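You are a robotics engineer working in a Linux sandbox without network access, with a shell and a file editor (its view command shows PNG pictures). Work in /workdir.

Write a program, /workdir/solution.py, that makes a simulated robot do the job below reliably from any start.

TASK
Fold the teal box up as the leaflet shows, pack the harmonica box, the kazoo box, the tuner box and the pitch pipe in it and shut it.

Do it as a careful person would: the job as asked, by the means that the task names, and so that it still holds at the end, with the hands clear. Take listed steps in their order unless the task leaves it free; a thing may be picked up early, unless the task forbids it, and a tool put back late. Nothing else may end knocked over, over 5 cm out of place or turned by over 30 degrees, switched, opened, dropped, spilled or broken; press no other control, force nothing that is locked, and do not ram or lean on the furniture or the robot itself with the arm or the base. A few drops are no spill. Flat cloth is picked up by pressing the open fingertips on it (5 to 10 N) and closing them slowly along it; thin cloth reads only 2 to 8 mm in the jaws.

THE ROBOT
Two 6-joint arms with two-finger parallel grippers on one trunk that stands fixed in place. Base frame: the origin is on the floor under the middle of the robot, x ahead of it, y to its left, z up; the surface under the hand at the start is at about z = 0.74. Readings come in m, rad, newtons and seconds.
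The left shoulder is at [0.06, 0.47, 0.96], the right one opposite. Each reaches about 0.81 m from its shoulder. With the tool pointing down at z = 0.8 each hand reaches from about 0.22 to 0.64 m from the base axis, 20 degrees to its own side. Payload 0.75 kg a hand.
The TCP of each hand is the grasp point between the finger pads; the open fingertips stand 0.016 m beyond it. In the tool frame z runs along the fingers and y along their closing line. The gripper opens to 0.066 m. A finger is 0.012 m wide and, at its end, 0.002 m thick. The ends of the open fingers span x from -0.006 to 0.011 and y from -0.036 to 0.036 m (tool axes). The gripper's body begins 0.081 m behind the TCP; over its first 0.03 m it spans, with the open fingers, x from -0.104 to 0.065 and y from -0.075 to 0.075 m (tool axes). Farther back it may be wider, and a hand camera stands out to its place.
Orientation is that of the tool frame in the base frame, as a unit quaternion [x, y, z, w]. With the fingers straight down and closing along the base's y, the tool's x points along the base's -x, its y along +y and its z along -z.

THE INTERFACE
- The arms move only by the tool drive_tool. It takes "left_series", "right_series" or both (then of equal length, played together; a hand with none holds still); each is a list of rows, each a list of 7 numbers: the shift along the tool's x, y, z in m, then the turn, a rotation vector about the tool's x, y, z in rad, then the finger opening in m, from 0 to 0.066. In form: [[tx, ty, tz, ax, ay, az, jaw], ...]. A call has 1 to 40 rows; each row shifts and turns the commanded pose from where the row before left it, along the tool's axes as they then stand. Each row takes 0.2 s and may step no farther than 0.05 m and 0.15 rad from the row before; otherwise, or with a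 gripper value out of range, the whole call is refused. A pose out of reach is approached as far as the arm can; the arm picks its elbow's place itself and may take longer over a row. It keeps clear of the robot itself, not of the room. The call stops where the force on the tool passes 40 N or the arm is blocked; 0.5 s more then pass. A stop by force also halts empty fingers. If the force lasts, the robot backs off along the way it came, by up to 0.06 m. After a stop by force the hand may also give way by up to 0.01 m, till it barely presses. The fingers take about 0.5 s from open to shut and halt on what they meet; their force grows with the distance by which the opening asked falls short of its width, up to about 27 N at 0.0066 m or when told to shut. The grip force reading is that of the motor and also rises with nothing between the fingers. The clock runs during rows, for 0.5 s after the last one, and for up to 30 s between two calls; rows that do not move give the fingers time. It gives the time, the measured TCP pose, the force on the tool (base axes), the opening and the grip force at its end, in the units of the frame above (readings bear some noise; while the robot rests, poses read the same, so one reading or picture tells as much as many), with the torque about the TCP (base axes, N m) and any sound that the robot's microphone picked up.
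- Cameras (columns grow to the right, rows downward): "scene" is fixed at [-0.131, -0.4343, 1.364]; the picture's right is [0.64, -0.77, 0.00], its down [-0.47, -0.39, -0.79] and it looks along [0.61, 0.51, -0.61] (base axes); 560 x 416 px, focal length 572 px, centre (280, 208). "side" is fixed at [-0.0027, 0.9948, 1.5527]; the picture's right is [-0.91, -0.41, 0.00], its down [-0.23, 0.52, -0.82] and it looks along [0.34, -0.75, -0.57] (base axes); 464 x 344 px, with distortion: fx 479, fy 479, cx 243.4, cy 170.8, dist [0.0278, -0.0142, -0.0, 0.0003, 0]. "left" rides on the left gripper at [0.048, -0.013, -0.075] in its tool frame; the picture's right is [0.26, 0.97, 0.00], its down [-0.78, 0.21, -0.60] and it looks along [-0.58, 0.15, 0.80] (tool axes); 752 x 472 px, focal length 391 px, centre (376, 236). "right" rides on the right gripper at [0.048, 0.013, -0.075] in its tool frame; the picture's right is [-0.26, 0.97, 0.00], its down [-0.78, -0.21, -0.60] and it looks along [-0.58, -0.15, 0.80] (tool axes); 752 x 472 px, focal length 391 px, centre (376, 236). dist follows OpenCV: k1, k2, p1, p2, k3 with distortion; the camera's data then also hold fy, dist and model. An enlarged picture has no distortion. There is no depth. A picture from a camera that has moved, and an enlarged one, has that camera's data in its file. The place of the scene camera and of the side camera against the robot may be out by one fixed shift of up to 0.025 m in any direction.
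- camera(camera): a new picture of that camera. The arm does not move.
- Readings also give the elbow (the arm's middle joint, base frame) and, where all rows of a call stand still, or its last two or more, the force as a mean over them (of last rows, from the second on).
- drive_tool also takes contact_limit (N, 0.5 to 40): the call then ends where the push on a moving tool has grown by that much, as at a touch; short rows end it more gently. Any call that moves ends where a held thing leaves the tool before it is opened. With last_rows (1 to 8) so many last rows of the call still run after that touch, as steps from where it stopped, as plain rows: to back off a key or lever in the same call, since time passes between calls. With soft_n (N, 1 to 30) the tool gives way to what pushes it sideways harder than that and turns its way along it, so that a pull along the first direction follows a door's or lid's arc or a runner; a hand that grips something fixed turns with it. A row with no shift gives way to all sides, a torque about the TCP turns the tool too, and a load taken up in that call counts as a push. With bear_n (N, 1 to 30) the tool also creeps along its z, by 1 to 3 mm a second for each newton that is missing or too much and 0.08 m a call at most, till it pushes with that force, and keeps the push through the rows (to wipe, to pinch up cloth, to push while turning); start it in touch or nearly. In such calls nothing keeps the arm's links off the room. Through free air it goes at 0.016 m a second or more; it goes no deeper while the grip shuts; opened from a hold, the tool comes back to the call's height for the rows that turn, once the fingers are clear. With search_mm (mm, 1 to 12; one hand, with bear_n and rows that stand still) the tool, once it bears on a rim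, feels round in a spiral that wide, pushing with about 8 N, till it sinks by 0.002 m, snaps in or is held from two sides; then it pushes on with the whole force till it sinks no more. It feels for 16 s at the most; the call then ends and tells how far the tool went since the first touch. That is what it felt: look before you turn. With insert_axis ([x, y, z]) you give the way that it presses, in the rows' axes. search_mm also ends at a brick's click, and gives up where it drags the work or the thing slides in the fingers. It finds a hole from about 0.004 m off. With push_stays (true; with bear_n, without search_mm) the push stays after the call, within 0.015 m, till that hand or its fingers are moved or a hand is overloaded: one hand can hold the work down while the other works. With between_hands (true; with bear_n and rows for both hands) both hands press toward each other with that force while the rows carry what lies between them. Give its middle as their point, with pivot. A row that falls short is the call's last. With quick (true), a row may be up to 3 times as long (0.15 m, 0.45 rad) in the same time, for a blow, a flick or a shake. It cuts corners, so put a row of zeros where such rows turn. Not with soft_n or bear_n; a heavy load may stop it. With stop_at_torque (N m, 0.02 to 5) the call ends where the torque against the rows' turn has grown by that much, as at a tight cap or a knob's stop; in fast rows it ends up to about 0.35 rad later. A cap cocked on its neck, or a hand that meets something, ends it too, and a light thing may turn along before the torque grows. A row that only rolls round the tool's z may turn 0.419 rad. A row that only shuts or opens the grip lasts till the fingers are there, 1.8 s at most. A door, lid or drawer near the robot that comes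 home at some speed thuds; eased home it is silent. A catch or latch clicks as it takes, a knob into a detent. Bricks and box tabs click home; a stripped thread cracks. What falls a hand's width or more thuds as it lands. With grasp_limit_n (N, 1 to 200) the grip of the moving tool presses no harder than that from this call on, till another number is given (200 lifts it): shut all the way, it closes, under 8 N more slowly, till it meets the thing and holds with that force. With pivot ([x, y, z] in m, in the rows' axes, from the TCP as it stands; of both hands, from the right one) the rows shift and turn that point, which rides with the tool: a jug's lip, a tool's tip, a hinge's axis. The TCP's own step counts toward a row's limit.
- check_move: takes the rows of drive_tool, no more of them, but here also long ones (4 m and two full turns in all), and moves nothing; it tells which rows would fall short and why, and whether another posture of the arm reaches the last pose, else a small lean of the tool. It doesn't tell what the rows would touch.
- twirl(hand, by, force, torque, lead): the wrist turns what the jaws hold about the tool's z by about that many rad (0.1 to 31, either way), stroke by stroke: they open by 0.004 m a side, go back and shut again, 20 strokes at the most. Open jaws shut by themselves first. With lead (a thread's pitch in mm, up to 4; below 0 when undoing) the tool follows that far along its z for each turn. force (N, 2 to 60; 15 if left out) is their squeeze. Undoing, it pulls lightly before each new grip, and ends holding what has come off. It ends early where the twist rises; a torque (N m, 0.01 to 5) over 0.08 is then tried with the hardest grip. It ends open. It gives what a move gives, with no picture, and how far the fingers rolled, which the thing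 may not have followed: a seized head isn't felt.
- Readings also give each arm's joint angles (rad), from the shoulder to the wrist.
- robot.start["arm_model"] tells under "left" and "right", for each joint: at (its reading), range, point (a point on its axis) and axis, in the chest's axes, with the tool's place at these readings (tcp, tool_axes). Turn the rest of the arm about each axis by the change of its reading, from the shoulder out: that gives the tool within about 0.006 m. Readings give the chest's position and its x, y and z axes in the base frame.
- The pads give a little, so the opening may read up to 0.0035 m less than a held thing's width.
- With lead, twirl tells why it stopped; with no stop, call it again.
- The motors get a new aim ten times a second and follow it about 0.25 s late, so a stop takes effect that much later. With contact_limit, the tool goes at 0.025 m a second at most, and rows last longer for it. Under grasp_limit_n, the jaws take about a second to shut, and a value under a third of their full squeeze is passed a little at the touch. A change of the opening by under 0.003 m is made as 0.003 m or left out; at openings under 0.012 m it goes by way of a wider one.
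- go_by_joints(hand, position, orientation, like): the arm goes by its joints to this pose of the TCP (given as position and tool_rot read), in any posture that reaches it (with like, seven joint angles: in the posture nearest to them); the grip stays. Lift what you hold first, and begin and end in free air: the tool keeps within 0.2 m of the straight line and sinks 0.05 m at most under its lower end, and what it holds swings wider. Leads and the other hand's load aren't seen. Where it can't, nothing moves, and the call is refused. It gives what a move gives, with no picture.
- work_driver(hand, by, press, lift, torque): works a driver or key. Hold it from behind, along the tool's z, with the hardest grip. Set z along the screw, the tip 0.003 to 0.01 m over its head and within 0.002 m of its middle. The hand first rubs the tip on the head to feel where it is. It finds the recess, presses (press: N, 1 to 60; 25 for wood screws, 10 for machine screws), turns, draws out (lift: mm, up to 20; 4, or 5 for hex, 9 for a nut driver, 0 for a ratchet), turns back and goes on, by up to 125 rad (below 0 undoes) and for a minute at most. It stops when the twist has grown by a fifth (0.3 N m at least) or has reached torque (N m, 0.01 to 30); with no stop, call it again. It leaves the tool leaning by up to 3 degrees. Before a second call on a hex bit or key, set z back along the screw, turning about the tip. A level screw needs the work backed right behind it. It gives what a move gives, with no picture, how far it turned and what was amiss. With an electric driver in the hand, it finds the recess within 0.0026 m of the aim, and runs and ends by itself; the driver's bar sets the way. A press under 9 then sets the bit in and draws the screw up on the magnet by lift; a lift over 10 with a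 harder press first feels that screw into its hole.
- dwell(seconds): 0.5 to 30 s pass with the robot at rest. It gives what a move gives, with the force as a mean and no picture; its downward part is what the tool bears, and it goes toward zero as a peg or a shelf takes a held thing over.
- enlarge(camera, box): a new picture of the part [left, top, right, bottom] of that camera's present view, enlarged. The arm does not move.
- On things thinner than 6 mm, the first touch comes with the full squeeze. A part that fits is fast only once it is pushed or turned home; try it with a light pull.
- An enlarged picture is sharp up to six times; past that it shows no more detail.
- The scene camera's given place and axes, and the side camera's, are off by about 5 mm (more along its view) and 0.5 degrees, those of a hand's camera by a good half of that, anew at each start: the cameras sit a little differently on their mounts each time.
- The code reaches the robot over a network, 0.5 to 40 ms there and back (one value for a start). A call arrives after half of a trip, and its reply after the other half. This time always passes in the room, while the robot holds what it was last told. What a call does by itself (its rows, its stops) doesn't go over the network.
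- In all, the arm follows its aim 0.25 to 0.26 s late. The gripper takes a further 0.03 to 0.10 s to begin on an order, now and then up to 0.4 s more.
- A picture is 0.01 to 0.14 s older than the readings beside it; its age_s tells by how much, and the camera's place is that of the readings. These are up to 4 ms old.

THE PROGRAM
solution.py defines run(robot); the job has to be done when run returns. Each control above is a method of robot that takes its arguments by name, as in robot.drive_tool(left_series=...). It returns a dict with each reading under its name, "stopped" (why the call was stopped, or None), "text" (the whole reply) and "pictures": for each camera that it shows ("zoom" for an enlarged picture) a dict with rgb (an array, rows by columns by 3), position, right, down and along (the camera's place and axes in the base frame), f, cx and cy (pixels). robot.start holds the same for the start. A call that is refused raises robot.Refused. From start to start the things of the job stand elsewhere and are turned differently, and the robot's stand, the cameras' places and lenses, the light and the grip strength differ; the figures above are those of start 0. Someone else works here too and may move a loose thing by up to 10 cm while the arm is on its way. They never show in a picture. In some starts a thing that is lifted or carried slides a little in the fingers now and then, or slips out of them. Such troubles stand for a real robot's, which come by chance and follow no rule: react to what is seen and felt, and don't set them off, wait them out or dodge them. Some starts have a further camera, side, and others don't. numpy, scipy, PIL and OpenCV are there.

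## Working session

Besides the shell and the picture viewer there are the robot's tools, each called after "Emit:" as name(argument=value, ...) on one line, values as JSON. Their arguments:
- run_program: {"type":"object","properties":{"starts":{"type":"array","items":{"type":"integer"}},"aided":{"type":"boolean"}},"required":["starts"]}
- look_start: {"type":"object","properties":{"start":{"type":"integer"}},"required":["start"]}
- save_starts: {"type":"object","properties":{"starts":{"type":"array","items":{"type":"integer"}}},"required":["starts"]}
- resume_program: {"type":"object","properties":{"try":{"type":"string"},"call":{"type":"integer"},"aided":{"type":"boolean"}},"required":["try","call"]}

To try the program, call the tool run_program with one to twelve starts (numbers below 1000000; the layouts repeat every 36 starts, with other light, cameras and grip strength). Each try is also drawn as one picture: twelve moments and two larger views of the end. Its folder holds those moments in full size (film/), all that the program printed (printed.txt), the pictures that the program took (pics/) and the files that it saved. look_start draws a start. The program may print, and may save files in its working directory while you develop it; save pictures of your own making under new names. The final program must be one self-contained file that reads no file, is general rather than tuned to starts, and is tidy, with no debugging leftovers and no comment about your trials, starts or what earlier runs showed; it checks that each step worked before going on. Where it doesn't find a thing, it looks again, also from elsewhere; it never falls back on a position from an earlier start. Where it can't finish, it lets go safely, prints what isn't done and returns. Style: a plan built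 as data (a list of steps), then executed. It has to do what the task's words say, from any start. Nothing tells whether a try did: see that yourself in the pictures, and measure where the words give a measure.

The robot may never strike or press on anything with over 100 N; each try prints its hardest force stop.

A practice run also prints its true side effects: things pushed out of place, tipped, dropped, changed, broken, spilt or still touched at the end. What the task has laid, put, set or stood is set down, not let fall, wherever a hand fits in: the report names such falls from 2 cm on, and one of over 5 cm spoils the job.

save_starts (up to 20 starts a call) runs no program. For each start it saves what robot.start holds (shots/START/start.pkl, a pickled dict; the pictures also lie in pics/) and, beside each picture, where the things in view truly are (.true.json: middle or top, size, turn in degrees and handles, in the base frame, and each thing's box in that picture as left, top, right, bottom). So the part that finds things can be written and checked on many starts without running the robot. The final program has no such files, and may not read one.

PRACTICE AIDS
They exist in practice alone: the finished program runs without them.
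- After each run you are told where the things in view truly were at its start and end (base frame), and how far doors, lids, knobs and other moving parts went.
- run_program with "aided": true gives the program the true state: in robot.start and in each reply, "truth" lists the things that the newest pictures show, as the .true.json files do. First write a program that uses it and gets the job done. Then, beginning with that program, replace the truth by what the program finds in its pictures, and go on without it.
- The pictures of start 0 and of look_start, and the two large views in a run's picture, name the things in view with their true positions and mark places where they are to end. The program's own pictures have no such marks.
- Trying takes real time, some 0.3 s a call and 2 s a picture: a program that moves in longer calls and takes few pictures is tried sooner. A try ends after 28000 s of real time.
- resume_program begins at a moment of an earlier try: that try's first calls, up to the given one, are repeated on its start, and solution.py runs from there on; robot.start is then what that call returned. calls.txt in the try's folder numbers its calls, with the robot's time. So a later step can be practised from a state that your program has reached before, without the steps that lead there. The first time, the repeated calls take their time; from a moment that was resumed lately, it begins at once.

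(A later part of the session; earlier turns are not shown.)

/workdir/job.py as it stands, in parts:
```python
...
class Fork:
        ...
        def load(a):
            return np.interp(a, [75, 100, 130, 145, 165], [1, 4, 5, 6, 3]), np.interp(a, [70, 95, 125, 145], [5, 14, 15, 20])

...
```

```bash
cd /workdir; cat see.py; cat dev.py; cat exp.py; cat mk.sh batch.sh par.sh
```

```text
import cv2
from scipy.spatial import ConvexHull

TABLE = 0.74


def rectangle(x0, x1, y0, y1):
    return [(x0, y0), (x1, y0), (x1, y1), (x0, y1)]


def mirrored(outline):
    return [(-x, y) for x, y in outline[::-1]]


def blank():
    """The panels of the blank: parent, a point of the crease, its axis and convex outlines (mm, in the flat)."""
    tab = [(38.3, -181.3), (68.3, -181.3), (71.3, -178.3), (35.3, -178.3)]
    panels = {
        'floor': (None, (0, 0), (1, 0), [rectangle(-96.5, 96.5, -76.5, 76.5)]),
        'front wall': ('floor', (0, -76.5), (-1, 0), [rectangle(-98.5, 98.5, -124.6, -76.5)]),
        'wall top': ('front wall', (0, -124.6), (-1, 0), [rectangle(-94, 94, -131.5, -124.6)]),
        'inner wall': ('wall top', (0, -131.5), (-1, 0),
                       [[(-91, -178.3), (91, -178.3), (94, -131.5), (-94, -131.5)], tab, mirrored(tab)]),
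        'back wall': ('floor', (0, 76.5), (1, 0), [rectangle(-96.7, 96.7, 76.5, 124.5)]),
        'lid': ('back wall', (0, 124.5), (1, 0), [rectangle(-93, 93, 124.5, 267.5)]),
        'lid flap': ('lid', (0, 267.5), (1, 0), [[(-87.3, 267.5), (87.3, 267.5), (75.5, 307.3), (-75.5, 307.3)]])}
    for side, sx in (('left ', -1), ('right ', 1)):
        on = mirrored if sx < 0 else list
        panels[side + 'side'] = ('floor', (96.5 * sx, 0), (0, -sx), [on(rectangle(96.5, 145, -74, 74))])
        panels[side + 'front ear'] = (side + 'side', (0, -73.3), (-1, 0),
                                      [on([(100.3, -133.2), (132.7, -133.2), (143, -113.3), (143, -73.3), (100.3, -73.3)])])
        panels[side + 'back ear'] = (side + 'side', (0, 73.3), (1, 0),
                                     [on([(100.3, 73.3), (143, 73.3), (143, 108.2), (132.7, 128.2), (100.3, 128.2)])])
        panels[side + 'lid wing'] = ('lid', (92.5 * sx, 0), (0, -sx),
                                     [on([(93, 131), (100, 133.5), (108, 138.5), (115.5, 146), (123, 157), (132, 176),
                                          (132, 245.5), (93, 261)])])
    return panels


PANELS = blank()
CREASES = list(PANELS)[1:]


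class Piece:
    """A convex piece of card: its bounding planes and points along its outline, in the flat."""

    def __init__(self, panel, outline):
        self.panel = panel
        corners = np.array(outline, float) / 1000
        sides = np.roll(corners, -1, 0) - corners
        lengths = np.linalg.norm(sides, axis=1)
        out = np.c_[sides[:, 1] / lengths, -sides[:, 0] / lengths, 0 * lengths]
        self.corners = np.array([(x, y, z) for x, y in corners for z in (0, 0.003)])
        self.normals = np.vstack([out, UP, -UP])
        self.levels = np.r_[(out[:, :2] * corners).sum(1), 0.003, 0]
        self.beyond = np.c_[corners + sides / 2, 0.0015 + 0 * lengths] + 0.0045 * out
        self.cut = np.zeros(len(self.normals), bool)
        spots = [(i, s) for i, length in enumerate(lengths) for s in np.linspace(0.003, length - 0.003, int(length / 0.005))]
        self.edge = np.repeat([i for i, s in spots], 2)
        self.points = np.array([np.r_[corners[i] + sides[i] * s / lengths[i], z] for i, s in spots for z in (0, 0.003)])

    def holds(self, points):
        return (points @ self.normals.T < self.levels).all(1)


PIECES = [Piece(name, outline) for name, panel in PANELS.items() for outline in panel[3]]
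for _piece in PIECES:
    _piece.cut[:-2] = ~np.any([other.holds(_piece.beyond) for other in PIECES], 0)


def unfold(place, angles):
    """Pose of every panel, and the twists of the creases, for a place (x, y, yaw) and crease angles."""
    poses, twists = {'floor': (turn(place[2] * UP), np.r_[place[:2], TABLE])}, []
    for name, angle in zip(CREASES, angles):
        parent, point, axis, _ = PANELS[name]
        (R, t), point, axis = poses[parent], np.r_[point, 1.5] / 1000, np.r_[axis, 0.0]
        r = turn(axis * angle)
        poses[name] = R @ r, t + R @ (point - r @ point)
        twists.append(twist(R @ axis, R @ point + t))
    return poses, np.array(twists)


def twist(axis, point):
    return np.r_[np.cross(point, axis), axis]


def hangs_on(name):
    return [] if name == 'floor' else [CREASES.index(name)] + hangs_on(PANELS[name][0])


def first_hit(eye, rays, poses):
    """For each ray the piece that it meets first (-1 for none), and whether it ends on anything but teal."""
    near, which, bare = np.full(len(rays), np.inf), np.full(len(rays), -1), np.ones(len(rays), bool)
    for k, piece in enumerate(PIECES):
        R, t = poses[piece.panel]
        rate = rays @ R @ piece.normals.T + 1e-12
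        s = (piece.levels - piece.normals @ (R.T @ (eye - t))) / rate
        entry = np.where(rate < 0, s, -np.inf)
        hit = (entry.max(1) < np.where(rate > 0, s, np.inf).min(1)) & (entry.max(1) > 0) & (entry.max(1) < near)
        near[hit], which[hit], bare[hit] = entry[hit].max(1), k, piece.cut[entry[hit].argmax(1)]
    return which, bare


FINGER = np.array([(x, y, z) for xs, ys, z in (((-4, 8), (-0.5, 3), 17.5), ((-25, 24), (4, 30), -50)) for x in xs for y in ys]) / 1000


class View:
    """A picture with even colours, and the place from which it was taken."""

    def __init__(self, picture, gain):
        self.rgb = cv2.GaussianBlur(picture['rgb'].astype(np.float32) * gain, (0, 0), 0.7)
        self.f, self.centre = picture['f'], np.array([picture['cx'], picture['cy']]) - 0.5
        self.eye = np.array(picture['position'], float)
        self.R = Rot.from_matrix(np.column_stack([picture['right'], picture['down'], picture['along']])).as_matrix()
        self.open = np.ones(self.rgb.shape[:2], np.float32)
        self.coloured_ground = 0 * self.open
        red, green, blue = cv2.split(self.rgb)
        self.teal = np.minimum(green, 1.15 * blue) - red - 2 * np.maximum(blue - 1.15 * green, 0)
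        self.teal_share = self.teal / (green + 14)

    def ride(self, p, R, gap):
        """Note how the camera sits on the tool, and blank out the fingers."""
        self.mount = R.T @ (self.eye - p), R.T @ self.R
        for sign in (1, -1):
            self.paint(self.open, ((FINGER + [0, gap / 2, 0]) * [1, sign, 1]) @ R.T + p, 0, 25)

    def paint(self, image, solid, value, rim=1):
        outline = cv2.convexHull(self.pixels(solid)[0].astype(np.int32))
        cv2.fillConvexPoly(image, outline, value)
        cv2.polylines(image, [outline], True, 0, rim)

    def pixels(self, points):
        local = (points - self.eye) @ self.R
        depth = np.maximum(local[..., 2], 0.004)
        return local[..., :2] / depth[..., None] * self.f + self.centre, depth

    def rays(self, pixels):
        return np.c_[(pixels - self.centre) / self.f, np.ones(len(pixels))] @ self.R.T

    def read(self, image, pixels):
        if pixels.size == 0:
            return np.zeros(pixels.shape[:2])
        return cv2.remap(image, pixels.astype(np.float32), None, cv2.INTER_LINEAR)

    def colours(self):
        """Hue in degrees, how surely there is a colour at all, and brightness against that of the table."""
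        hue, saturation, value = cv2.split(cv2.cvtColor(self.rgb, cv2.COLOR_RGB2HSV))
        light = np.percentile(value[(saturation < 0.25) & (self.open > 0)], 75)
        return hue, np.clip((saturation * value - 9) / 14, 0, 1), value / light

    def outline(self, poses):
        """Points of the box where teal should give way to something else in this picture, with normals that way."""
        rows = []
        for k, piece in enumerate(PIECES):
            R, t = poses[piece.panel]
            rows.append(np.c_[piece.points @ R.T + t, np.cross(UP, piece.normals[piece.edge]) @ R.T, 20 * k + piece.edge])
        rows = np.vstack(rows)
        at, depth = self.pixels(rows[:, :3])
        normal = (self.pixels(rows[:, :3] + 1e-4 * rows[:, 3:6])[0] - at) @ [[0, 1], [-1, 0]]
        normal /= np.linalg.norm(normal, axis=1)[:, None] + 1e-12
        across = at + np.array([-2.7, -0.7, 0.7, 2.7])[:, None, None] * normal
        keep = (depth > 0.05) & (self.read(self.open, across).min(0) > 0.99)
        rows, at, depth, normal = (a[keep] for a in (rows, at, depth, normal))
        hit, bare = (a.reshape(4, -1) for a in first_hit(self.eye, self.rays(across[:, keep].reshape(-1, 2)), poses))
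        line = rows[:, 6].astype(int)
        keep = (bare[0] == bare[1]) & (bare[1] != bare[2]) & (bare[2] == bare[3]) & (hit[1:3] == line // 20).any(0)
        normal[bare[0]] *= -1
        return tuple(a[keep] for a in (rows[:, :3], line, at, depth, normal))

    def crossings(self, at, normal, reach):
        """Up to four places along each normal, nearest first, where teal ends."""
        steps = np.arange(-reach - 4, reach + 4.5, 0.5)
        line = at[:, None] + steps[:, None] * normal[:, None]
        amount, share, seen = (self.read(image, line) for image in (self.teal, self.teal_share, self.open))
        teal = share > 0.22
        i, k = np.nonzero(teal[:, 3:-12] & teal[:, 7:-8] & ~teal[:, 8:-7] & (seen[:, :-15] > 0.99) & (seen[:, 15:] > 0.99))
        near = amount[i[:, None], k[:, None] + np.arange(2, 13)]
        high, low = near[:, :4].max(1, initial=0), np.maximum(near[:, 6:].min(1, initial=255), -10)
        near = np.minimum.accumulate(np.where(np.arange(11) < near[:, :4].argmax(1)[:, None], high[:, None], near), 1)
        level = (high + low)[:, None] / 2
        where = steps[k + 2] + 0.5 * np.clip((near[:, :-1] - level) / (near[:, :-1] - near[:, 1:] + 1e-6), 0, 1).sum(1)
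        found = np.full((len(at), 4), 1e3)
        count = np.zeros(len(at), int)
        for j in np.argsort(np.abs(where)):
            if count[i[j]] < 4 and high[j] - low[j] > 12:
                found[i[j], count[i[j]]] = where[j]
                count[i[j]] += 1
        return found


def match(views, solids, score, middle, radius, yaws, cell):
    """Where near a middle, and how turned, convex solids best cover the pixels of a score; gives shift, turn and merit."""
    size = max(np.linalg.norm((solid - middle)[:, :2], axis=1).max() for solid in solids) + 0.02
    size += max((solid[:, 2] - middle[2]).max() for solid in solids)
    half, n = int(size / cell), int(radius / cell)
    grid = np.arange(-half - n, half + n + 1) * cell
    plane = middle + np.stack(np.broadcast_arrays(grid[None], grid[:, None], 0), -1)
    total, area = np.zeros((len(yaws), 2 * n + 1, 2 * n + 1)), 0
    for view in views:
        flat = view.read(score(view) * view.open, view.pixels(plane)[0])
        for k, yaw in enumerate(yaws):
            shape = np.zeros((2 * half + 1,) * 2, np.uint8)
            for solid in solids:
                rays = (solid - middle) @ Rz(yaw).T + middle - view.eye
                spots = view.eye + rays * ((middle[2] - view.eye[2]) / np.minimum(rays[:, 2], -0.01))[:, None]
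                cv2.fillConvexPoly(shape, cv2.convexHull(np.int32(16 * (half + (spots - middle)[:, :2] / cell))), 1, shift=4)
            rim = cv2.dilate(shape, np.ones((7, 7))) - shape
            total[k] += cv2.matchTemplate(flat, np.float32(shape) - 0.5 * np.float32(rim), cv2.TM_CCORR)
        area += shape.sum()
    k, row, column = np.unravel_index(total.argmax(), total.shape)
    return cell * np.array([column - n, row - n, 0]), yaws[k], total.max() / area


def teal_score(view):
    return np.clip((view.teal_share - 0.15) * 10, -0.3, 1)


def hue_score(middle, width):
    def score(view):
        hue, sure, _ = view.colours()
        return sure * np.where(np.abs((hue - middle + 180) % 360 - 180) < width, 1, -1).astype(np.float32)
    return score


def metal_score(view):
    """Black, or without colour over a coloured ground, since the pitch pipe may glare."""
    _, sure, light = view.colours()
    return np.float32((1 - sure) * np.clip(3.2 - 4 * light, view.coloured_ground, 1) - sure)


def board_score(view):
    hue, sure, light = view.colours()
    wood = np.where((hue > 27) & (hue < 44), 1, np.where(view.teal_share > 0.1, -1, 0.6))
    return np.float32(np.clip(5 * light - 2, 0, 1) * (sure * wood + sure - 1))


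class Belief:
    """What is known of both arms' errors, of the box's place and of its creases, with the uncertainty of it all."""
    ARM = {'left': slice(0, 12), 'right': slice(12, 24)}
    PLACE, ANGLES, SLACK = np.arange(24, 27), np.arange(27, 41), np.arange(41, 47)
    PLAY = np.repeat([0.0005, 0.0015], 3)

    def __init__(self):
        self.x = np.zeros(47)
        arm = [0.012] * 3 + [0.04] * 3 + [0.003] * 3 + [0.005] * 3
        self.P = np.diag(np.r_[arm, arm, 0.03, 0.03, 0.1, [0.002] * 14, self.PLAY] ** 2)

    def loosen(self, index, spread):
        self.P[index, index] += np.square(spread)

    @staticmethod
    def index(crease):
        """Where a crease's angle is kept. The wall top is too narrow to see, so its angle counts to the inner wall."""
        return Belief.ANGLES[[CREASES.index(name) for name in ['wall top'] * (crease == 'inner wall') + [crease]]]

    def unsure(self, crease):
        return doubt(self.P, crease)

    def expect(self, crease, angle, spread):
        k = self.index(crease)
        self.reset(k, angle / len(k), 0.002)
        self.P[np.ix_(k, k)] += (spread / len(k)) ** 2

    def solids(self, x):
        poses = unfold(x[self.PLACE], x[self.ANGLES])[0]
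        return [piece.corners @ poses[piece.panel][0].T + poses[piece.panel][1] for piece in PIECES]

    def place_camera(self, view, arm, x):
        """Set the view's camera by the state x; gives the twists by which the state moves it."""
        own, slack = x[self.ARM[arm.name]], x[self.SLACK]
        p, R, axes, points = arm.chain(view.joints + own[:6])
        view.eye = p + R @ (view.mount[0] + own[6:9] + slack[:3])
        view.R = R @ turn(own[9:] + slack[3:]) @ view.mount[1]
        loose = [np.r_[axis, 0, 0, 0] for axis in R.T] + [twist(axis, view.eye) for axis in R.T]
        twists = np.zeros((47, 6))
        twists[self.ARM[arm.name]] = [twist(*joint) for joint in zip(axes, points)] + loose
        twists[self.SLACK] = loose
        return twists

    def compare(self, view, arm, x, reach):
        """Offsets of the picture's edges from the box's outline, their spread, and how the state changes them."""
        twists = -self.place_camera(view, arm, x)
        poses, twists[self.ANGLES] = unfold(x[self.PLACE], x[self.ANGLES])
        twists[self.PLACE] = [np.eye(6)[0], np.eye(6)[1], twist(UP, poses['floor'][1])]
        points, line, at, depth, normal = view.outline(poses)
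        pull = np.c_[normal * view.f, -(normal * (at - view.centre)).sum(1)] / depth[:, None] @ view.R.T
        J = np.c_[pull, np.cross(points, pull)] @ twists.T
        piece = line // 20
        J[:, self.ANGLES] *= MOVED_BY[piece]
        noise = np.hypot(0.5, 0.0003 * view.f / depth)
        return view.crossings(at, normal, reach), J, noise, np.sqrt(1 + np.bincount(line)[line] / 3), piece, at

    def fit(self, view, arm, x, widest):
        """Refine x on the picture; gives the state, its covariance, and which outline points found their edge."""
        prior = np.linalg.inv(self.P)
        for width in [w for w in (24, 12, 6, 3) if w < widest] + [1.5, 1.2]:
            found, J, noise, shared, piece, at = self.compare(view, arm, x, 3 * width + 2)
            scale = np.maximum(np.minimum(width, np.sqrt(((J @ self.P) * J).sum(1))), 1.3 * noise)
            step, information = np.zeros(47), prior
            for _ in range(6):
                offset = np.take_along_axis(found, np.abs(found - (J @ step)[:, None]).argmin(1)[:, None], 1)[:, 0]
                miss = np.abs(offset - J @ step) / scale
                weight = (miss < 4) / (1 + miss ** 2) ** 2 / (np.maximum(noise, scale / 3) * shared) ** 2
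                information = prior + J.T @ (J * weight[:, None])
                step = np.linalg.solve(information, J.T @ (weight * offset) + prior @ (self.x - x))
            x = x + step
        return Fit(x, np.linalg.inv(information), np.abs(offset - J @ step) < 2.5 * noise, piece, at)

    def accept(self, fit):
        self.x, self.P = fit.x.copy(), fit.P.copy()
        self.reset(self.SLACK, 0, self.PLAY)

    def reset(self, index, value, spread):
        self.x[index], self.P[index], self.P[:, index] = value, 0, 0
        self.loosen(index, spread)


class Fit:
    """A state fitted to a picture, and which points of the outline found their edge."""

    def __init__(self, x, P, found, piece, at):
        self.x, self.P, self.found, self.piece, self.at = x, P, found, piece, at
        self.merit = 2 * found.sum() - len(found)
        self.good = found.sum() >= max(25, 0.6 * len(found))

    def shows(self, crease, least):
        own = self.found[MOVED_BY[self.piece, CREASES.index(crease)]]
        return own.sum() >= max(least, 0.65 * len(own)) and not doubt(self.P, crease)


def doubt(P, crease):
    k = Belief.index(crease)
    return P[np.ix_(k, k)].sum() > np.radians(3.5) ** 2


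MOVED_BY = np.array([np.isin(np.arange(14), hangs_on(piece.panel)) for piece in PIECES])


def even_gain(rgb):
    """Gains that make the grey table top grey."""
    pixels = rgb.reshape(-1, 3)[::7].astype(np.float32)
    pixels = pixels[(pixels.min(1) > 0.72 * pixels.max(1)) & (pixels.max(1) > 70) & (pixels.max(1) < 245)]
    grey = np.median(pixels / pixels.mean(1)[:, None], 0)
    return np.float32(1 / grey)
import pickle,os,traceback,time
_P=dict(kv.split('=') for kv in os.environ.get('PAR','').split())
def PAR(k,v): return float(_P.get(k,v))
LOG=open('log.txt','w')
def log(*a):
    print(*[np.round(x,3) if isinstance(x,(np.ndarray,float,np.floating)) else x for x in a],file=LOG); LOG.flush()
SH={'left side':'LS','right side':'RS','front wall':'FW','back wall':'BW','left front ear':'LF','right front ear':'RF','left back ear':'LB','right back ear':'RB','wall top':'WT','inner wall':'IW','lid':'LID','lid flap':'FL','left lid wing':'LW','right lid wing':'RW'}
RESCUE=False
class Dev(Job):
    def __init__(s,robot):
        s.truth={}; s.cur=set(); s.seen={}; s.n=0; s.local=getattr(robot,'local',False) is True; s.rec=[]
        Job.__init__(s,robot)
    def note(s,r):
        for t in r.get('truth',[]): s.truth[t['name']]=t
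        if 'truth' in r: s.cur={t['name'] for t in r['truth']}
        if r.get('pictures'): s.pics=r['pictures']
        if r['stopped']: log('   STOP',r['stopped'][:110])
        for l in r['text'].split('\n'):
            if l.startswith(('heard','TOUCH','CLICK')): log('   SOUND',l[:120])
        return Job.note(s,r)
    def cam(s,c):
        if not s.local: s.view(c)
    def view(s,c):
        v=Job.view(s,c); s.n+=1
        if s.local:
            v.crossings=lambda at,normal,reach:np.zeros((len(at),4)); return v
        s.rec.append(dict(camera=c,reply={k:x for k,x in s.last.items() if k not in('pictures','text')},picture={k:x for k,x in s.pics[c].items() if k!='rgb'},x=s.belief.x.copy(),P=s.belief.P.astype(np.float32)))
        return v
    def dump(s):
        if not s.local: pickle.dump(dict(rec=s.rec,gain=s.gain,start={k:x for k,x in s.robot.start.items() if k!='pictures'}),open('rec.pkl','wb'))
    def true_x(s):
        x=s.belief.x.copy()
        if 'teal box' in s.cur: t=s.truth['teal box']; x[24:27]=[*t['centre'][:2],np.radians(t['yaw'])]
        for k,n in enumerate(CREASES):
            if 'teal box '+n in s.cur: x[27+k]=np.radians(s.truth['teal box '+n]['now'])
        return x
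    def state(s,tag,extra=''):
        o=[]
        if 'teal box' in s.truth:
            t=s.truth['teal box']; at=np.array([t['centre'][0]*1000,t['centre'][1]*1000,t['yaw']])
            if np.abs(at-s.seen.get('at',0)).max()>2: s.seen['at']=at; o.append('box %d,%d,%d'%tuple(at))
            if t['tilt']: o.append('tilt%d'%t['tilt'])
        for k,v in SH.items():
            if 'teal box '+k in s.truth:
                a=s.truth['teal box '+k]['now']
                if abs(a-s.seen.get(v,0))>2.5: s.seen[v]=a; o.append('%s=%.0f'%(v,a))
        log('%.0f'%s.last['clock'],tag,*o,extra)
    def trouble(s,e): s.state('TROUBLE',' | '.join('%s:%d'%(f.name,f.lineno) for f in traceback.extract_tb(e.__traceback__)[1:])+' '+repr(e)[:300])
    def tell(s,*a):
        Job.tell(s,*a)
        if s.local: s.belief.x=s.true_x()
    def look(s,hand,*creases):
        if s.local: s.belief.x=s.true_x()
        ok=Job.look(s,hand,*creases); view,fit=s.shown
        if s.local: s.belief.x=s.true_x(); s.belief.x[:24]=0; s.arm['left'].offset=s.arm['right'].offset=np.zeros(6)
        else: s.rec[-1].update(creases=creases,ok=ok)
        d=s.true_x()-s.belief.x if 'teal box' in s.cur else 0*fit.x; e=-np.degrees(d[27:41]); e[2]+=e[1]; e[1]=0; sd=np.degrees(np.sqrt(np.diag(fit.P))[27:41])
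        arm=s.arm[hand]; G=np.zeros((3,47)); G[:,Belief.ARM[hand].start:Belief.ARM[hand].start+6]=arm.jacobian(arm.q)[2][:3]; G[:2,24:26]=-np.eye(2)
        s.state('look%d %s%s %d/%d'%(s.n,hand[0],'' if ok else ' BAD' if not fit.good else ' UNSEEN',fit.found.sum(),len(fit.found)),
            '| '+' '.join('%s=%.0f~%.1f'%(SH[c],s.angle(c),sd[CREASES.index(c)]) for c in creases)+' sd%.1f'%(1000*np.sqrt(np.diag(G@fit.P@G.T).max()))+
            (' err %.0f,%.0f,%.0f '%(-1000*d[24],-1000*d[25],-np.degrees(d[26]))+' '.join('%s%+.0f'%(SH[c],x) for c,x in zip(CREASES,e) if abs(x)>(2 if c in creases else 6)) if 'teal box' in s.cur and not s.local else ''))
        if RESCUE and ok and not s.local and 'teal box' in s.cur and s.last['clock']>60:
            for c in creases:
                k=CREASES.index(c)
                if abs(e[k])>7: log('   RESCUE',c); s.expect(c,s.angle(c)-e[k],2)
        return ok
    def report_board(s):
        if 'goods board' in s.truth:
            t=s.truth['goods board']; log('board at',s.board.p[:2],s.board.yaw,'err',1000*(s.board.p[:2]-t['centre'][:2]),(s.board.yaw-t['yaw'])%180-90)
    def report_good(s,name,F,merit,cell):
        t=s.truth.get(name)
        log('   spot%d %s cell %d merit %.2f'%(s.n,name,cell*1000,merit),*(('err',(1000*(F.p[:2]-t['centre'][:2])).round(0),round((F.yaw-t['yaw'])%180-90),'z',t['centre'][2],'tilt',t['tilt']) if t else (F.p,F.yaw)))
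_find_board,_spot_good=find_board,spot_good
def local_board(job):
    t=job.truth['goods board']; job.board=Frame(t['centre'],t['yaw']+90)
    for x in (-70,70): job.gaze('right',job.board.at(x,0),190,tilt=-5)
    job.park('right'); job.report_board(); job.edge=min(job.board.solid(300,130,8)[:,0].min(),job.box.all(footprint(job))[:,0].min())
def spot_good(job,name,views,near,*a):
    if not job.local: return _spot_good(job,name,views,near,*a)
    t=job.truth[name]; return resting_at(job,np.array(t['centre']),near.yaw if 'pipe' in name else near.yaw+(t['yaw']-near.yaw)%180-90)
def run(robot):
    job=Dev(robot); plan=list(enumerate(PLAN))
    if job.local and 'setup' in globals(): plan=setup(job,plan)
    try:
        for k,(what,place,step,*args) in [p for p in plan if p[0]<=PAR('last',LAST)]:
            if job.local and step is find_board: step=local_board
            job.seen.clear(); job.state('== %d %s'%(k,what))
            carry_out(job,place,step,*args); job.dump()
        job.seen.clear(); job.state('== END')
    except Exception as e:
        log('FAILED',' | '.join('%s:%d'%(f.name,f.lineno) for f in traceback.extract_tb(e.__traceback__)),repr(e)[:400]); job.seen.clear(); job.state('== END')
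    job.dump()
    for h in HANDS: log(h,1000*job.belief.x[Belief.ARM[h]].round(4))
LAST=99
def setup(job,plan):
    first=int(PAR('first',0))
    if not first: return plan
    f={}
    if first>5: f.update(LS=PAR('S',81),RS=PAR('S',81)+2,LB=-7,RB=-10)
    if first>7: f.update(LF=77,RF=77)
    if first>10: f.update(LS=(90,82),RS=(90,82),LF=(90,77),RF=(90,77),FW=(90,45),WT=(90,50),IW=(90,55))
    if first>12: f.update(LB=87,RB=87)
    if first>15: f.update(LW=91,RW=91,FL=52)
    if first>16: f.update(BW=33)
    if 'FW' in _P: f.update(FW=PAR('FW',0),WT=PAR('WT',0),IW=PAR('IW',0))
    if first>10: job.robot.latch()
    job.robot.setfold(**f); job.note(job.robot.reply()); job.belief.x=job.true_x(); job.park('right','left'); local_board(job); job.robot.trace=int(PAR('trace',0))
    return [p for p in plan if first<=p[0] and p[0] not in eval(_P.get('skip','[]'))]
cat core.py see.py job.py dev.py exp.py > solution.py
[ -n "$1" ] && OMP_NUM_THREADS=1 OPENBLAS_NUM_THREADS=1 python3 lsim.py $1 ${2:-0}
true
# sh batch.sh "starts" : local runs, two at a time, logs in tmp/L<start>.txt
cp solution.py tmp/sol_batch.py
echo $1 | tr ' ' '\n' | xargs -P 2 -I{} sh -c 'W={} SOL=/workdir/tmp/sol_batch.py OMP_NUM_THREADS=1 OPENBLAS_NUM_THREADS=1 python3 lsim.py {} ${SEED:-0} > tmp/L{}.txt 2>&1'
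for s in $1; do echo "$s: $(grep -c STOP tmp/L$s.txt) stops; $(grep -h TOUCH tmp/L$s.txt | tr -d '\n' | sed 's/SOUND//g;s/  */ /g' | cut -c1-100) $(grep '^[0-9]* == ' tmp/L$s.txt | tail -2 | head -1 | cut -c1-32) $(grep FAILED tmp/L$s.txt | cut -c8-220)"; done
# sh par.sh "tag:ENV=.. ENV=..:start" ... : local runs two at a time -> tmp/<tag>.txt
cp solution.py tmp/sol_par.py
for a in "$@"; do echo "$a"; done | xargs -d '\n' -P 2 -I{} sh -c 'a="{}"; t=${a%%:*}; r=${a#*:}; e=${r%:*}; s=${r##*:}; eval "$e W=$t SOL=/workdir/tmp/sol_par.py OMP_NUM_THREADS=1 OPENBLAS_NUM_THREADS=1 python3 lsim.py $s > tmp/$t.txt 2>&1"'
```

```bash
cd /workdir; cut -c1-260 runs/048_start1/log.txt | sed -n 150,200p; ls runs/048_start1 | head -30
```

```text
950 == 15 fold the flap box 408,122,-3 LS=89 RS=89 FW=89 LF=90 RF=90 LB=82 RB=85 WT=92 IW=87 LW=92 RW=91 
955 look64 l 101/103 | FL=0~0.6 sd0.8 err 1,4,1 
    touch z -1.7 press 20 F 29 u -1.1 gap 61.0 of 62.1 grip 12
974   fold 38 FL=38 gap 57.3 of 58.1
980 look65 l 125/130 FL=14 | FL=15~1.5 sd1.1 err -0,4,0 
    touch z -1.6 press 23 F 28 u -0.1 gap 57.8 of 58.8 grip 9
   STOP stopped in row 11 (left hand): the force on the tool passed its limit at 40 N (the readings are from after the
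995   fold 77 FL=72 gap 45.5 of 46.7
1002 look66 l 96/98 box 408,114,-3 FL=35 | FL=36~1.0 sd1.1 err -0,4,0 
    touch z -1.5 press 25 F 24 u -0.2 gap 56.3 of 58.5 grip 6
1015   fold 108 FL=110 gap 29.7 of 32.7
1023 look67 l 99/102 FL=56 | FL=57~0.7 sd1.0 err 1,4,0 
1023 == 16 raise the back wall box 408,113,-3 LS=89 RS=89 FW=89 LF=90 RF=90 LB=82 RB=84 WT=92 IW=87 FL=56 LW=92 RW=91 
    place [0.36 0.09] -20 cost 0 slack [55, 53, 59, 109]
1028 look68 l 176/186 | LS=89~0.4 sd0.6 err 3,4,1 
1039 look69 l 174/188 box 357,87,-20 | LS=89~0.4 sd0.7 err 3,3,0 IW-10
1044 look70 l 155/157 | FL=56~0.7 sd0.6 err 3,3,0 
1051   bears tilt1 right z 52.7 push 17 F [-2.  3. 18.]
1060   lifted tilt6 LID=45 FL=39 gap 1.8
1064   lowered tilt5 LID=17 FL=53 
   STOP stopped in row 12 (right hand): the force on the tool passed its limit at 40 N (the readings are from after th
1073   upright tilt6 LID=77 
1091 look71 r 182/217 box 359,84,-21 BW=7 LID=35 | BW=25~1.5 sd1.4 err 5,2,0 IW-9
1091 == 17 pack the harmonica box box 359,84,-21 LS=90 RS=90 FW=89 BW=7 LF=90 RF=90 LB=82 RB=84 WT=92 IW=87 LID=35 FL=53 LW=92 RW=91 
    place [0.36 0.09] -20 cost 0 slack [55, 53, 59, 109]
1096 look72 l 185/291 |  sd0.7 err 4,2,0 IW-9 LID-27
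   spot74 harmonica box cell 4 merit 0.73 err [6. 4.] -2 z 0.759 tilt 0
   spot74 harmonica box cell 4 merit 0.89 err [10.  4.] -2 z 0.759 tilt 0
   spot74 harmonica box cell 4 merit 0.56 err [6. 4.] -2 z 0.759 tilt 0
   spot75 harmonica box cell 4 merit 1.07 err [6. 4.] -2 z 0.759 tilt 0
   spot75 harmonica box cell 1 merit 0.94 err [5. 4.] 1 z 0.759 tilt 0
   spot76 harmonica box cell 4 merit 1.04 err [5. 4.] 1 z 0.759 tilt 0
   spot76 harmonica box cell 1 merit 0.96 err [6. 3.] 1 z 0.759 tilt 0
   spot77 harmonica box cell 4 merit 1.05 err [6. 3.] 1 z 0.759 tilt 0
   spot77 harmonica box cell 1 merit 0.97 err [5. 3.] 1 z 0.759 tilt 0
   spot78 harmonica box cell 4 merit 1.05 err [5. 7.] 1 z 0.759 tilt 0
   spot78 harmonica box cell 1 merit 0.98 err [5. 4.] 1 z 0.759 tilt 0
   spot79 harmonica box cell 4 merit 1.04 err [5. 4.] 1 z 0.759 tilt 0
   spot79 harmonica box cell 1 merit 0.96 err [5. 4.] 1 z 0.759 tilt 0
   spot80 harmonica box cell 4 merit 1.05 err [5. 4.] 1 z 0.759 tilt 0
   spot80 harmonica box cell 1 merit 0.97 err [5. 3.] 1 z 0.759 tilt 0
1166 TROUBLE pack:1673 Failed('the harmonica box does not get into the box')
1183 look81 l 189/211 |  sd0.8 err 2,2,0 IW-9 BW+15 LID-26
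    place [0.36 0.09] -20 cost 0 slack [55, 53, 59, 109]
1191 look82 l 196/297 |  sd0.7 err 3,2,0 IW-7 BW+14 LID-23
   spot83 harmonica box cell 4 merit 1.02 err [5. 3.] 1 z 0.759 tilt 0
   spot83 harmonica box cell 1 merit 0.94 err [5. 3.] 1 z 0.759 tilt 0
1201   gripped tilt 14 gap 33.0 grip 33
1206 look84 l 181/295 |  sd0.9 err 2,2,0 IW-9 BW+13
   spot85 harmonica box cell 4 merit 0.87 err [6. 6.] 1 z 0.754 tilt 0
   spot85 harmonica box cell 1 merit 0.74 err [7. 8.] 0 z 0.754 tilt 0
calls.txt
film
film.png
log.txt
pics
printed.txt
rec.pkl
solution.py
```

```bash
cd /workdir; for s in 1 3 4 5 6 7 8 9; do echo "== $s"; grep -A14 "== 16" runs/048_start$s/log.txt | grep -v "place\|look6[0-9] l\|look70 l" | cut -c1-200 | sed -n '1,9p'; done
```

```text
== 1
1023 == 16 raise the back wall box 408,113,-3 LS=89 RS=89 FW=89 LF=90 RF=90 LB=82 RB=84 WT=92 IW=87 FL=56 LW=92 RW=91 
1051   bears tilt1 right z 52.7 push 17 F [-2.  3. 18.]
1060   lifted tilt6 LID=45 FL=39 gap 1.8
1064   lowered tilt5 LID=17 FL=53 
   STOP stopped in row 12 (right hand): the force on the tool passed its limit at 40 N (the readings are from after th
1073   upright tilt6 LID=77 
1091 look71 r 182/217 box 359,84,-21 BW=7 LID=35 | BW=25~1.5 sd1.4 err 5,2,0 IW-9
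1091 == 17 pack the harmonica box box 359,84,-21 LS=90 RS=90 FW=89 BW=7 LF=90 RF=90 LB=82 RB=84 WT=92 IW=87 LID=35 FL=53 LW=92 RW=91 
1096 look72 l 185/291 |  sd0.7 err 4,2,0 IW-9 LID-27
== 3
1105 == 16 raise the back wall box 402,131,-1 LS=89 RS=89 FW=89 LF=90 RF=90 LB=84 RB=82 WT=92 IW=87 FL=56 LW=89 RW=93 
1109 look72 l 153/174 | LS=89~0.4 sd0.6 err 4,-0,0 
1123 look73 l UNSEEN 133/203 box 354,89,-20 | LS=89~0.4 sd0.7 err 6,1,0 
1127 look74 l 178/220 | LS=89~0.4 sd0.6 err 6,0,0 
1130 look75 l 137/144 | FL=56~0.8 sd0.6 err 6,0,0 
1140   bears tilt1 right z 52.2 push 17 F [-0.  1. 16.]
1149   lifted tilt5 LID=46 FL=39 gap 2.0
1153   lowered box 357,90,-20 tilt5 LID=17 FL=55 
1162   upright tilt4 LID=85 
== 4
1039 == 16 raise the back wall box 404,117,-1 LS=90 RS=90 FW=89 LF=90 RF=90 LB=84 RB=85 WT=93 IW=86 FL=56 LW=89 RW=89 
1044 look71 l 150/179 | LS=89~0.4 sd0.6 err 2,-3,-0 
1058 look72 l 147/188 box 358,93,-19 | LS=89~0.4 sd0.7 err 3,-3,-1 IW-6
1063 look73 l 153/161 | FL=55~0.7 sd0.7 err 2,-3,-1 
1072   bears tilt2 right z 52.5 push 17 F [-2.  1. 16.]
1082   lifted tilt3 LID=13 FL=43 gap 1.8
1086   lowered tilt2 LID=-0 FL=54 
1095   upright tilt2 LID=9 
1112 look74 r 183/191 BW=31 LID=-0 | BW=32~0.9 sd1.3 err 3,-2,-1 
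== 5
1123 == 16 raise the back wall box 426,116,4 LS=89 RS=89 FW=89 LF=90 RF=90 LB=84 RB=88 WT=91 IW=88 FL=55 LW=90 RW=94 
1128 look71 l 168/185 | LS=89~0.4 sd0.5 err 0,-0,-0 
1142 look72 l 177/202 box 357,89,-21 | LS=89~0.4 sd0.7 err 0,-2,1 IW-9
1148 look73 l 139/144 | FL=54~0.7 sd0.7 err 0,-1,1 
1157   bears right z 52.5 push 17 F [-4. -3. 24.]
1167   lifted tilt1 LID=13 FL=44 gap 1.8
1172   lowered LID=-0 FL=54 
1181   upright tilt1 LID=10 
1198 look74 r 147/156 BW=33 LID=0 | BW=33~1.0 sd1.1 err 1,-1,1 IW-9
== 6
1034 == 16 raise the back wall box 407,124,-2 LS=89 RS=89 FW=89 LF=90 RF=90 LB=84 RB=84 WT=92 IW=87 FL=58 LW=90 RW=95 
1066   bears tilt2 right z 52.8 push 17 F [ 0.  7. 17.]
1074   lifted tilt4 LID=13 FL=46 gap 2.0
1078   lowered tilt3 LID=-0 FL=56 
1087   upright tilt3 LID=10 
1105 look71 r 138/152 box 359,93,-20 BW=31 LID=-0 | BW=31~1.0 sd1.4 err -0,-0,-0 IW-11
1105 == 17 pack the harmonica box box 359,93,-20 LS=90 RS=90 FW=89 BW=31 LF=90 RF=90 LB=85 RB=84 WT=93 IW=86 FL=56 LW=90 RW=95 
1110 look72 l 282/286 |  sd0.7 err -1,-0,-0 IW-11
   spot74 harmonica box cell 4 merit 0.45 err [1. 3.] -4 z 0.759 tilt 0
== 7
1078 == 16 raise the back wall box 398,124,1 LS=90 RS=89 FW=89 LF=90 RF=90 LB=85 RB=83 WT=92 IW=87 FL=56 LW=90 RW=92 
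1083 look77 l 160/179 | LS=90~0.5 sd0.6 err 3,-6,-1 
1094 look78 l 150/195 box 357,96,-19 | LS=90~0.4 sd0.7 err 3,-5,-1 
1099 look79 l 155/160 | FL=56~0.7 sd0.7 err 4,-6,-1 
1106   bears tilt2 right z 51.7 push 17 F [-3. -0. 20.]
1114   lifted tilt2 LID=15 FL=44 gap 2.0
1118   lowered tilt2 LID=1 FL=54 
1128   upright tilt3 LID=11 
1145 look80 r 174/184 BW=30 LID=1 | BW=30~0.9 sd1.3 err 2,-6,-1 
== 8
1038 == 16 raise the back wall box 407,129,0 LS=90 RS=90 FW=89 LF=90 RF=90 LB=84 RB=84 WT=94 IW=85 FL=60 LW=91 RW=95 
1067   bears tilt1 right z 52.5 push 17 F [-2. -4. 22.]
1076   lifted tilt1 LID=16 FL=48 gap 2.0
1080   lowered tilt1 LID=2 FL=58 
1089   upright tilt1 LID=12 
1106 look71 r 139/146 BW=32 LID=3 | BW=32~1.0 sd1.4 err 5,-4,0 IW-7
1106 == 17 pack the harmonica box box 355,91,-20 LS=90 RS=90 FW=89 BW=32 LF=90 RF=90 LB=85 RB=85 WT=94 IW=85 LID=3 FL=58 LW=91 RW=95 
1112 look72 l 275/281 |  sd0.7 err 4,-4,-0 IW-6
   spot74 harmonica box cell 4 merit 1.36 err [ 0. -6.] 2 z 0.759 tilt 0
== 9
1004 == 16 raise the back wall box 411,125,0 LS=90 RS=90 FW=89 LF=90 RF=90 LB=84 RB=84 WT=93 IW=86 FL=56 LW=91 RW=92 
1023 look71 l 145/182 box 356,96,-19 | LS=89~0.4 sd0.7 err 2,-6,-1 
1028 look72 l 145/154 | FL=56~0.7 sd0.7 err 2,-6,-1 
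1034   bears tilt2 right z 53.6 push 17 F [-1.  7. 14.]
1043   lifted tilt3 LID=14 FL=44 gap 1.9
1047   lowered tilt3 LID=-0 FL=55 
1056   upright tilt3 LID=10 
1073 look73 r 146/156 box 356,93,-20 BW=31 LID=-0 | BW=31~1.0 sd1.4 err 0,-6,0 
1073 == 17 pack the harmonica box box 356,93,-20 LS=90 RS=90 FW=89 BW=31 LF=90 RF=90 LB=85 RB=84 WT=93 IW=86 FL=55 LW=91 RW=92 
```

View /workdir/runs/048_start1/film.png

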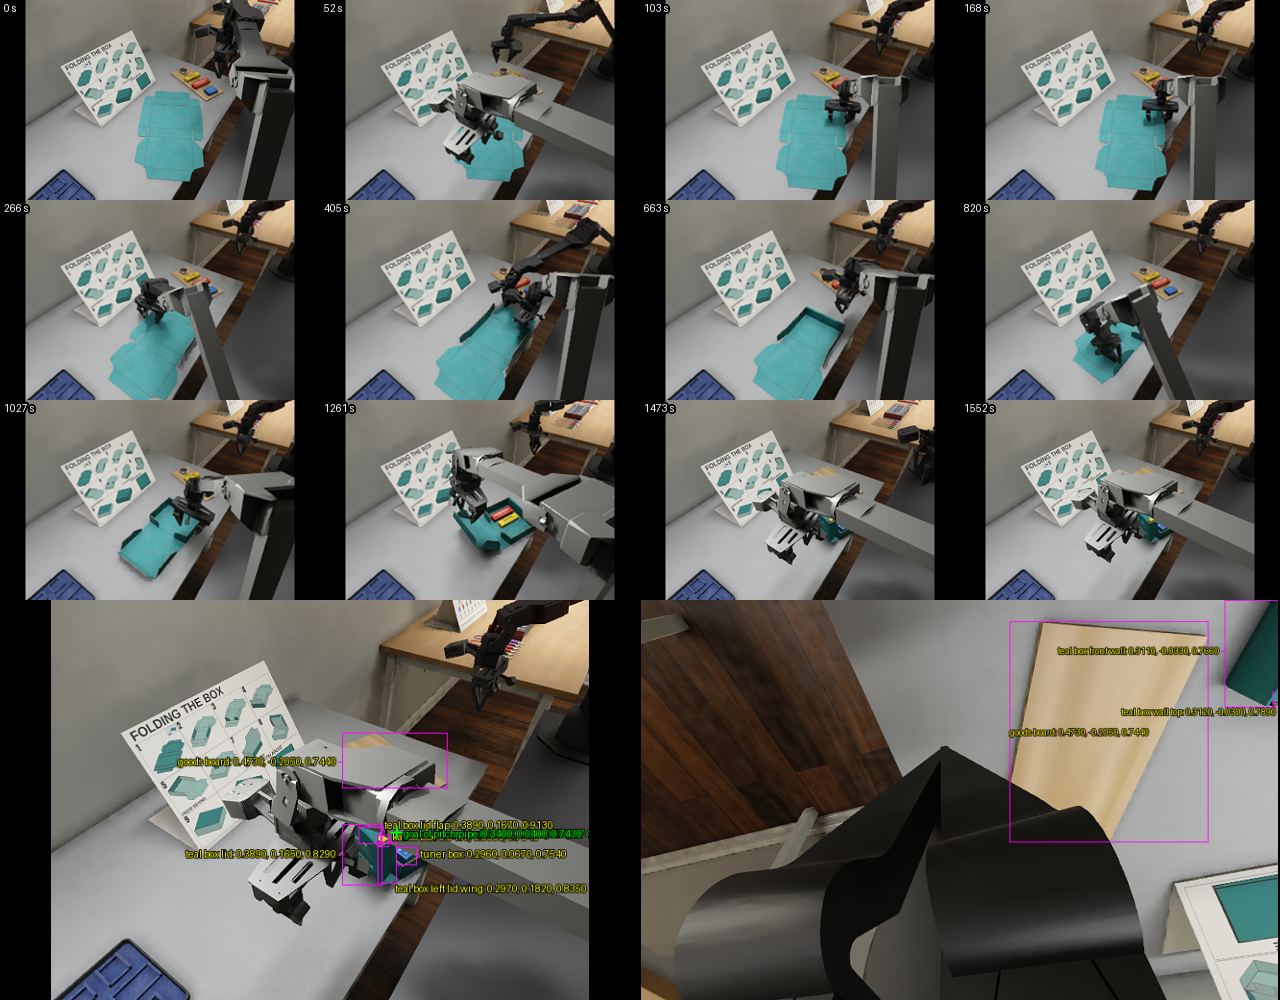

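```bash
cd /workdir; for s in 1 3 4 5 6 7 8 9 13; do echo "== $s"; sed -n '/== 11/,/== 13/p' runs/048_start$s/log.txt | grep -v "place\|bears" | cut -c1-170 | grep "swept\|B=.*~\|STOP"; done; grep -h "back ear" runs/048_start1/printed.txt | head; cat runs/048_start1/printed.txt | tail -5 | cut -c1-600
```

```text
== 1
682 look50 l 195/202 | LB=-9~0.3 sd0.7 err 3,4,1 
701   swept tilt1 LB=160 
713 look51 l 190/194 LB=82 | LB=82~0.6 sd0.8 err 3,3,1 
716 look52 l 115/116 | RB=-13~0.5 sd0.7 err 3,3,1 
734   swept tilt1 RB=163 
746 look53 l 129/137 RB=85 | RB=85~0.5 sd0.8 err 3,4,1 
== 3
753 look54 l 160/186 | LB=-6~0.3 sd0.7 err 4,2,1 
772   swept tilt1 LB=164 
784 look55 l 157/179 LB=84 | LB=85~0.8 sd0.8 err 5,2,0 
788 look56 l 111/113 | RB=-13~0.5 sd0.6 err 5,1,0 
810   swept RB=160 
821 look57 l 130/138 RB=82 | RB=82~0.5 sd0.8 err 5,-1,-0 
== 4
678 look50 l 168/205 | LB=-4~0.4 sd0.7 err 3,-2,-1 
696   swept LB=166 
708 look51 l 174/196 LB=85 | LB=85~0.6 sd0.8 err 2,-2,-1 
711 look52 l 109/116 | RB=-10~0.5 sd0.8 err 2,-2,-1 
732   swept tilt1 RB=165 
744 look53 l UNSEEN 119/139 RB=85 | RB=86~0.6 sd0.8 err 2,-3,-1 
747 look54 l UNSEEN 103/127 | RB=86~0.4 sd0.8 err 2,-3,-1 
752 look55 l 152/160 | RB=86~0.4 sd0.8 err 1,-3,-1 
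== 5
719 look51 l 190/208 | LB=-6~0.3 sd0.7 err 0,2,1 
740   swept tilt1 LB=156 
752 look52 l 188/199 LB=80 | LB=79~0.6 sd0.8 err 1,0,1 
773   swept LB=158 
785 look53 l 187/198 LB=85 | LB=84~0.6 sd0.8 err 2,-1,1 
789 look54 l 112/115 | RB=-11~0.5 sd0.7 err 1,-1,1 
809   swept tilt1 RB=170 
821 look55 l 119/122 RB=88 | RB=89~0.6 sd0.8 err 0,-1,1 
== 6
666 look49 l 185/197 | LB=-9~0.3 sd0.7 err 0,0,-0 
686   swept tilt1 LB=164 
698 look50 l 183/188 LB=85 | LB=85~0.8 sd0.8 err 0,0,-0 
702 look51 l 111/114 | RB=-9~0.5 sd0.7 err -0,0,-0 
721   swept tilt1 RB=164 
733 look52 l 133/138 RB=84 | RB=85~0.5 sd0.8 err -1,-0,-0 
== 7
750 look59 l 176/195 | LB=-2~0.3 sd0.7 err 4,-6,-1 
770   swept LB=165 
782 look60 l 167/181 LB=85 | LB=85~0.6 sd0.8 err 4,-6,-0 
786 look61 l 110/113 | RB=-13~0.5 sd0.7 err 4,-6,-0 
807   swept RB=163 
818 look62 l 120/136 RB=84 | RB=85~0.6 sd0.8 err 4,-7,-1 
== 8
694 look50 l 194/201 | LB=-11~0.3 sd0.6 err 5,-3,-0 
712   swept LB=164 
724 look51 l 183/192 LB=84 | LB=84~0.8 sd0.8 err 5,-2,0 
728 look52 l 109/112 | RB=-12~0.5 sd0.7 err 5,-3,0 
750   swept RB=165 
762 look53 l 130/136 RB=85 | RB=85~0.6 sd0.8 err 3,-3,0 
== 9
671 look50 l 167/193 | LB=-7~0.3 sd0.7 err 2,-5,-0 
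690   swept tilt1 LB=164 
701 look51 l 165/183 LB=85 | LB=84~0.9 sd0.8 err 3,-6,-0 
705 look52 l 108/112 | RB=-9~0.5 sd0.7 err 3,-7,-0 
726   swept tilt1 RB=164 
738 look53 l UNSEEN 120/137 RB=84 | RB=85~0.6 sd0.9 err 1,-7,-0 
742 look54 l UNSEEN 103/126 | RB=85~0.4 sd0.7 err 1,-7,-0 
747 look55 l 151/161 | RB=85~0.4 sd0.8 err 1,-7,-0 
== 13
662 look48 l 184/193 | LB=-9~0.3 sd0.7 err -3,2,0 
683   swept LB=163 
695 look49 l 178/184 LB=84 | LB=84~0.6 sd0.8 err -2,1,0 
699 look50 l 105/109 | RB=-6~0.5 sd0.8 err -3,1,0 
722   swept tilt1 RB=166 
734 look51 l 127/134 RB=86 | RB=86~0.5 sd0.8 err -3,1,0 
```

```bash
cd /workdir; for s in 1 3 4 5 6 7 8 9 12 13 16 17; do echo "$s: $(grep '== 4' runs/048_start$s/log.txt | cut -c1-80) $(sed -n '/== 4/,/== 5/p' runs/048_start$s/log.txt | grep place | head -1)"; done; sed -n 20,24p runs/048_start12/log.txt | cut -c1-420; sed -n 20,24p runs/048_start16/log.txt | cut -c1-420; cat runs/048_start16/printed.txt | cut -c1-300 | head -5; python3 - <<'E'
import json,glob
for s in range(20):
    T={}
    for f in glob.glob(f'shots/{s}/pics/*.true.json'):
        for t in json.load(open(f))['things']: T[t['name']]=t
    b=T['teal box']; g=T['goods board']
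    print(s,[round(x,3) for x in b['centre'][:2]],b['yaw'],[round(x,3) for x in g['centre'][:2]],g['yaw'],[ (k,[round(x,2) for x in v['centre'][:2]]) for k,v in T.items() if 'teal' not in k and k not in('goods board','harmonica box','kazoo box','tuner box','pitch pipe')])
E
```

```text
1: 66 == 4 raise the left side box 447,97,31      place [0.432 0.119] 30.746 cost 35 slack [39]
3: 77 == 4 raise the left side box 475,160,-37      place [0.429 0.205] -37.595 cost 68 slack [40]
4: 73 == 4 raise the left side box 423,163,20  
5: 74 == 4 raise the left side box 521,236,5      place [0.471 0.247] 5.599 cost 52 slack [40]
6: 73 == 4 raise the left side box 417,189,9  
7: 74 == 4 raise the left side box 395,158,-20  
8: 76 == 4 raise the left side box 405,213,-18  
9: 74 == 4 raise the left side box 377,74,-21      place [0.377 0.128] -21.287 cost 65 slack [37]
12: 76 == 4 raise the left side box 378,239,-8  
13: 76 == 4 raise the left side box 501,277,28  
16: 74 == 4 raise the left side box 358,197,19  
17: 75 == 4 raise the left side box 370,276,-1  
76 == 4 raise the left side box 378,239,-8 
79 look16 l 92/92 |  sd0.8 err -3,-3,-0 
82 look17 l 150/150 | LS=-0~0.1 sd0.6 err -3,-3,-0 
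87 TROUBLE raise_side:1123 | crease:1110 | stroke:1035 | stand:1025 | move:1003 | move:227 | play:214 Unreachable("left hand would fall short: row 4, 5 (row 4: the arm would meet the robot's body; short by 0.004 m and 0.017 rad; no clear posture reaches the last pose from here; it does with the tool turned by [0.052, 0.262, 0.0] rad about the base axes)")
97 look18 l 140/140 |  sd0.8 err -3,-4,-0 
74 == 4 raise the left side box 358,197,19 
78 look16 l 92/96 |  sd0.9 err -3,2,1 
81 look17 l 143/143 | LS=-0~0.1 sd0.7 err -3,2,1 
83 TROUBLE raise_side:1123 | crease:1110 | stroke:1035 | stand:1024 | settle:264 | play:214 Unreachable("left hand would fall short: row 1 (row 1: the arm would meet the robot's body; short by 0.003 m and 0.0 rad; no clear posture reaches the last pose from here; it does with the tool turned by [-0.087, 0.244, 0.0] rad about the base axes)")
93 look18 l 127/129 |  sd0.9 err -3,1,1 LS+13
The left hand cannot go to its parking place: it found no way there; nothing moved
The left hand cannot go to its parking place: it found no way there; nothing moved
The left hand cannot go to its parking place: it found no way there; nothing moved
0 [0.39, 0.088] -11.0 [0.426, -0.17] -85.0 []
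1 [0.447, 0.097] 31.0 [0.473, -0.205] -110.0 []
2 [0.399, 0.106] 19.0 [0.423, -0.188] -86.0 []
3 [0.475, 0.16] -37.0 [0.547, -0.139] -85.0 []
4 [0.423, 0.163] 20.0 [0.485, -0.146] -104.0 []
5 [0.521, 0.236] 5.0 [0.441, -0.112] -76.0 []
6 [0.417, 0.189] 9.0 [0.423, -0.091] -90.0 []
7 [0.395, 0.158] -20.0 [0.417, -0.154] -108.0 []
8 [0.405, 0.213] -18.0 [0.377, -0.164] 132.0 []
9 [0.377, 0.074] -21.0 [0.432, -0.188] -80.0 []
10 [0.354, 0.142] -11.0 [0.389, -0.162] 68.0 []
11 [0.447, 0.222] 38.0 [0.425, -0.125] 105.0 []
12 [0.378, 0.239] -8.0 [0.463, -0.099] -177.0 []
13 [0.501, 0.277] 28.0 [0.46, -0.066] 107.0 []
14 [0.47, 0.192] -30.0 [0.433, -0.111] -74.0 []
15 [0.377, 0.128] 8.0 [0.432, -0.176] -91.0 []
16 [0.358, 0.197] 19.0 [0.439, -0.094] -77.0 []
17 [0.37, 0.276] -1.0 [0.422, -0.066] -114.0 []
18 [0.377, 0.196] 31.0 [0.424, -0.096] -87.0 []
19 [0.418, 0.203] 2.0 [0.432, -0.102] -96.0 []
```

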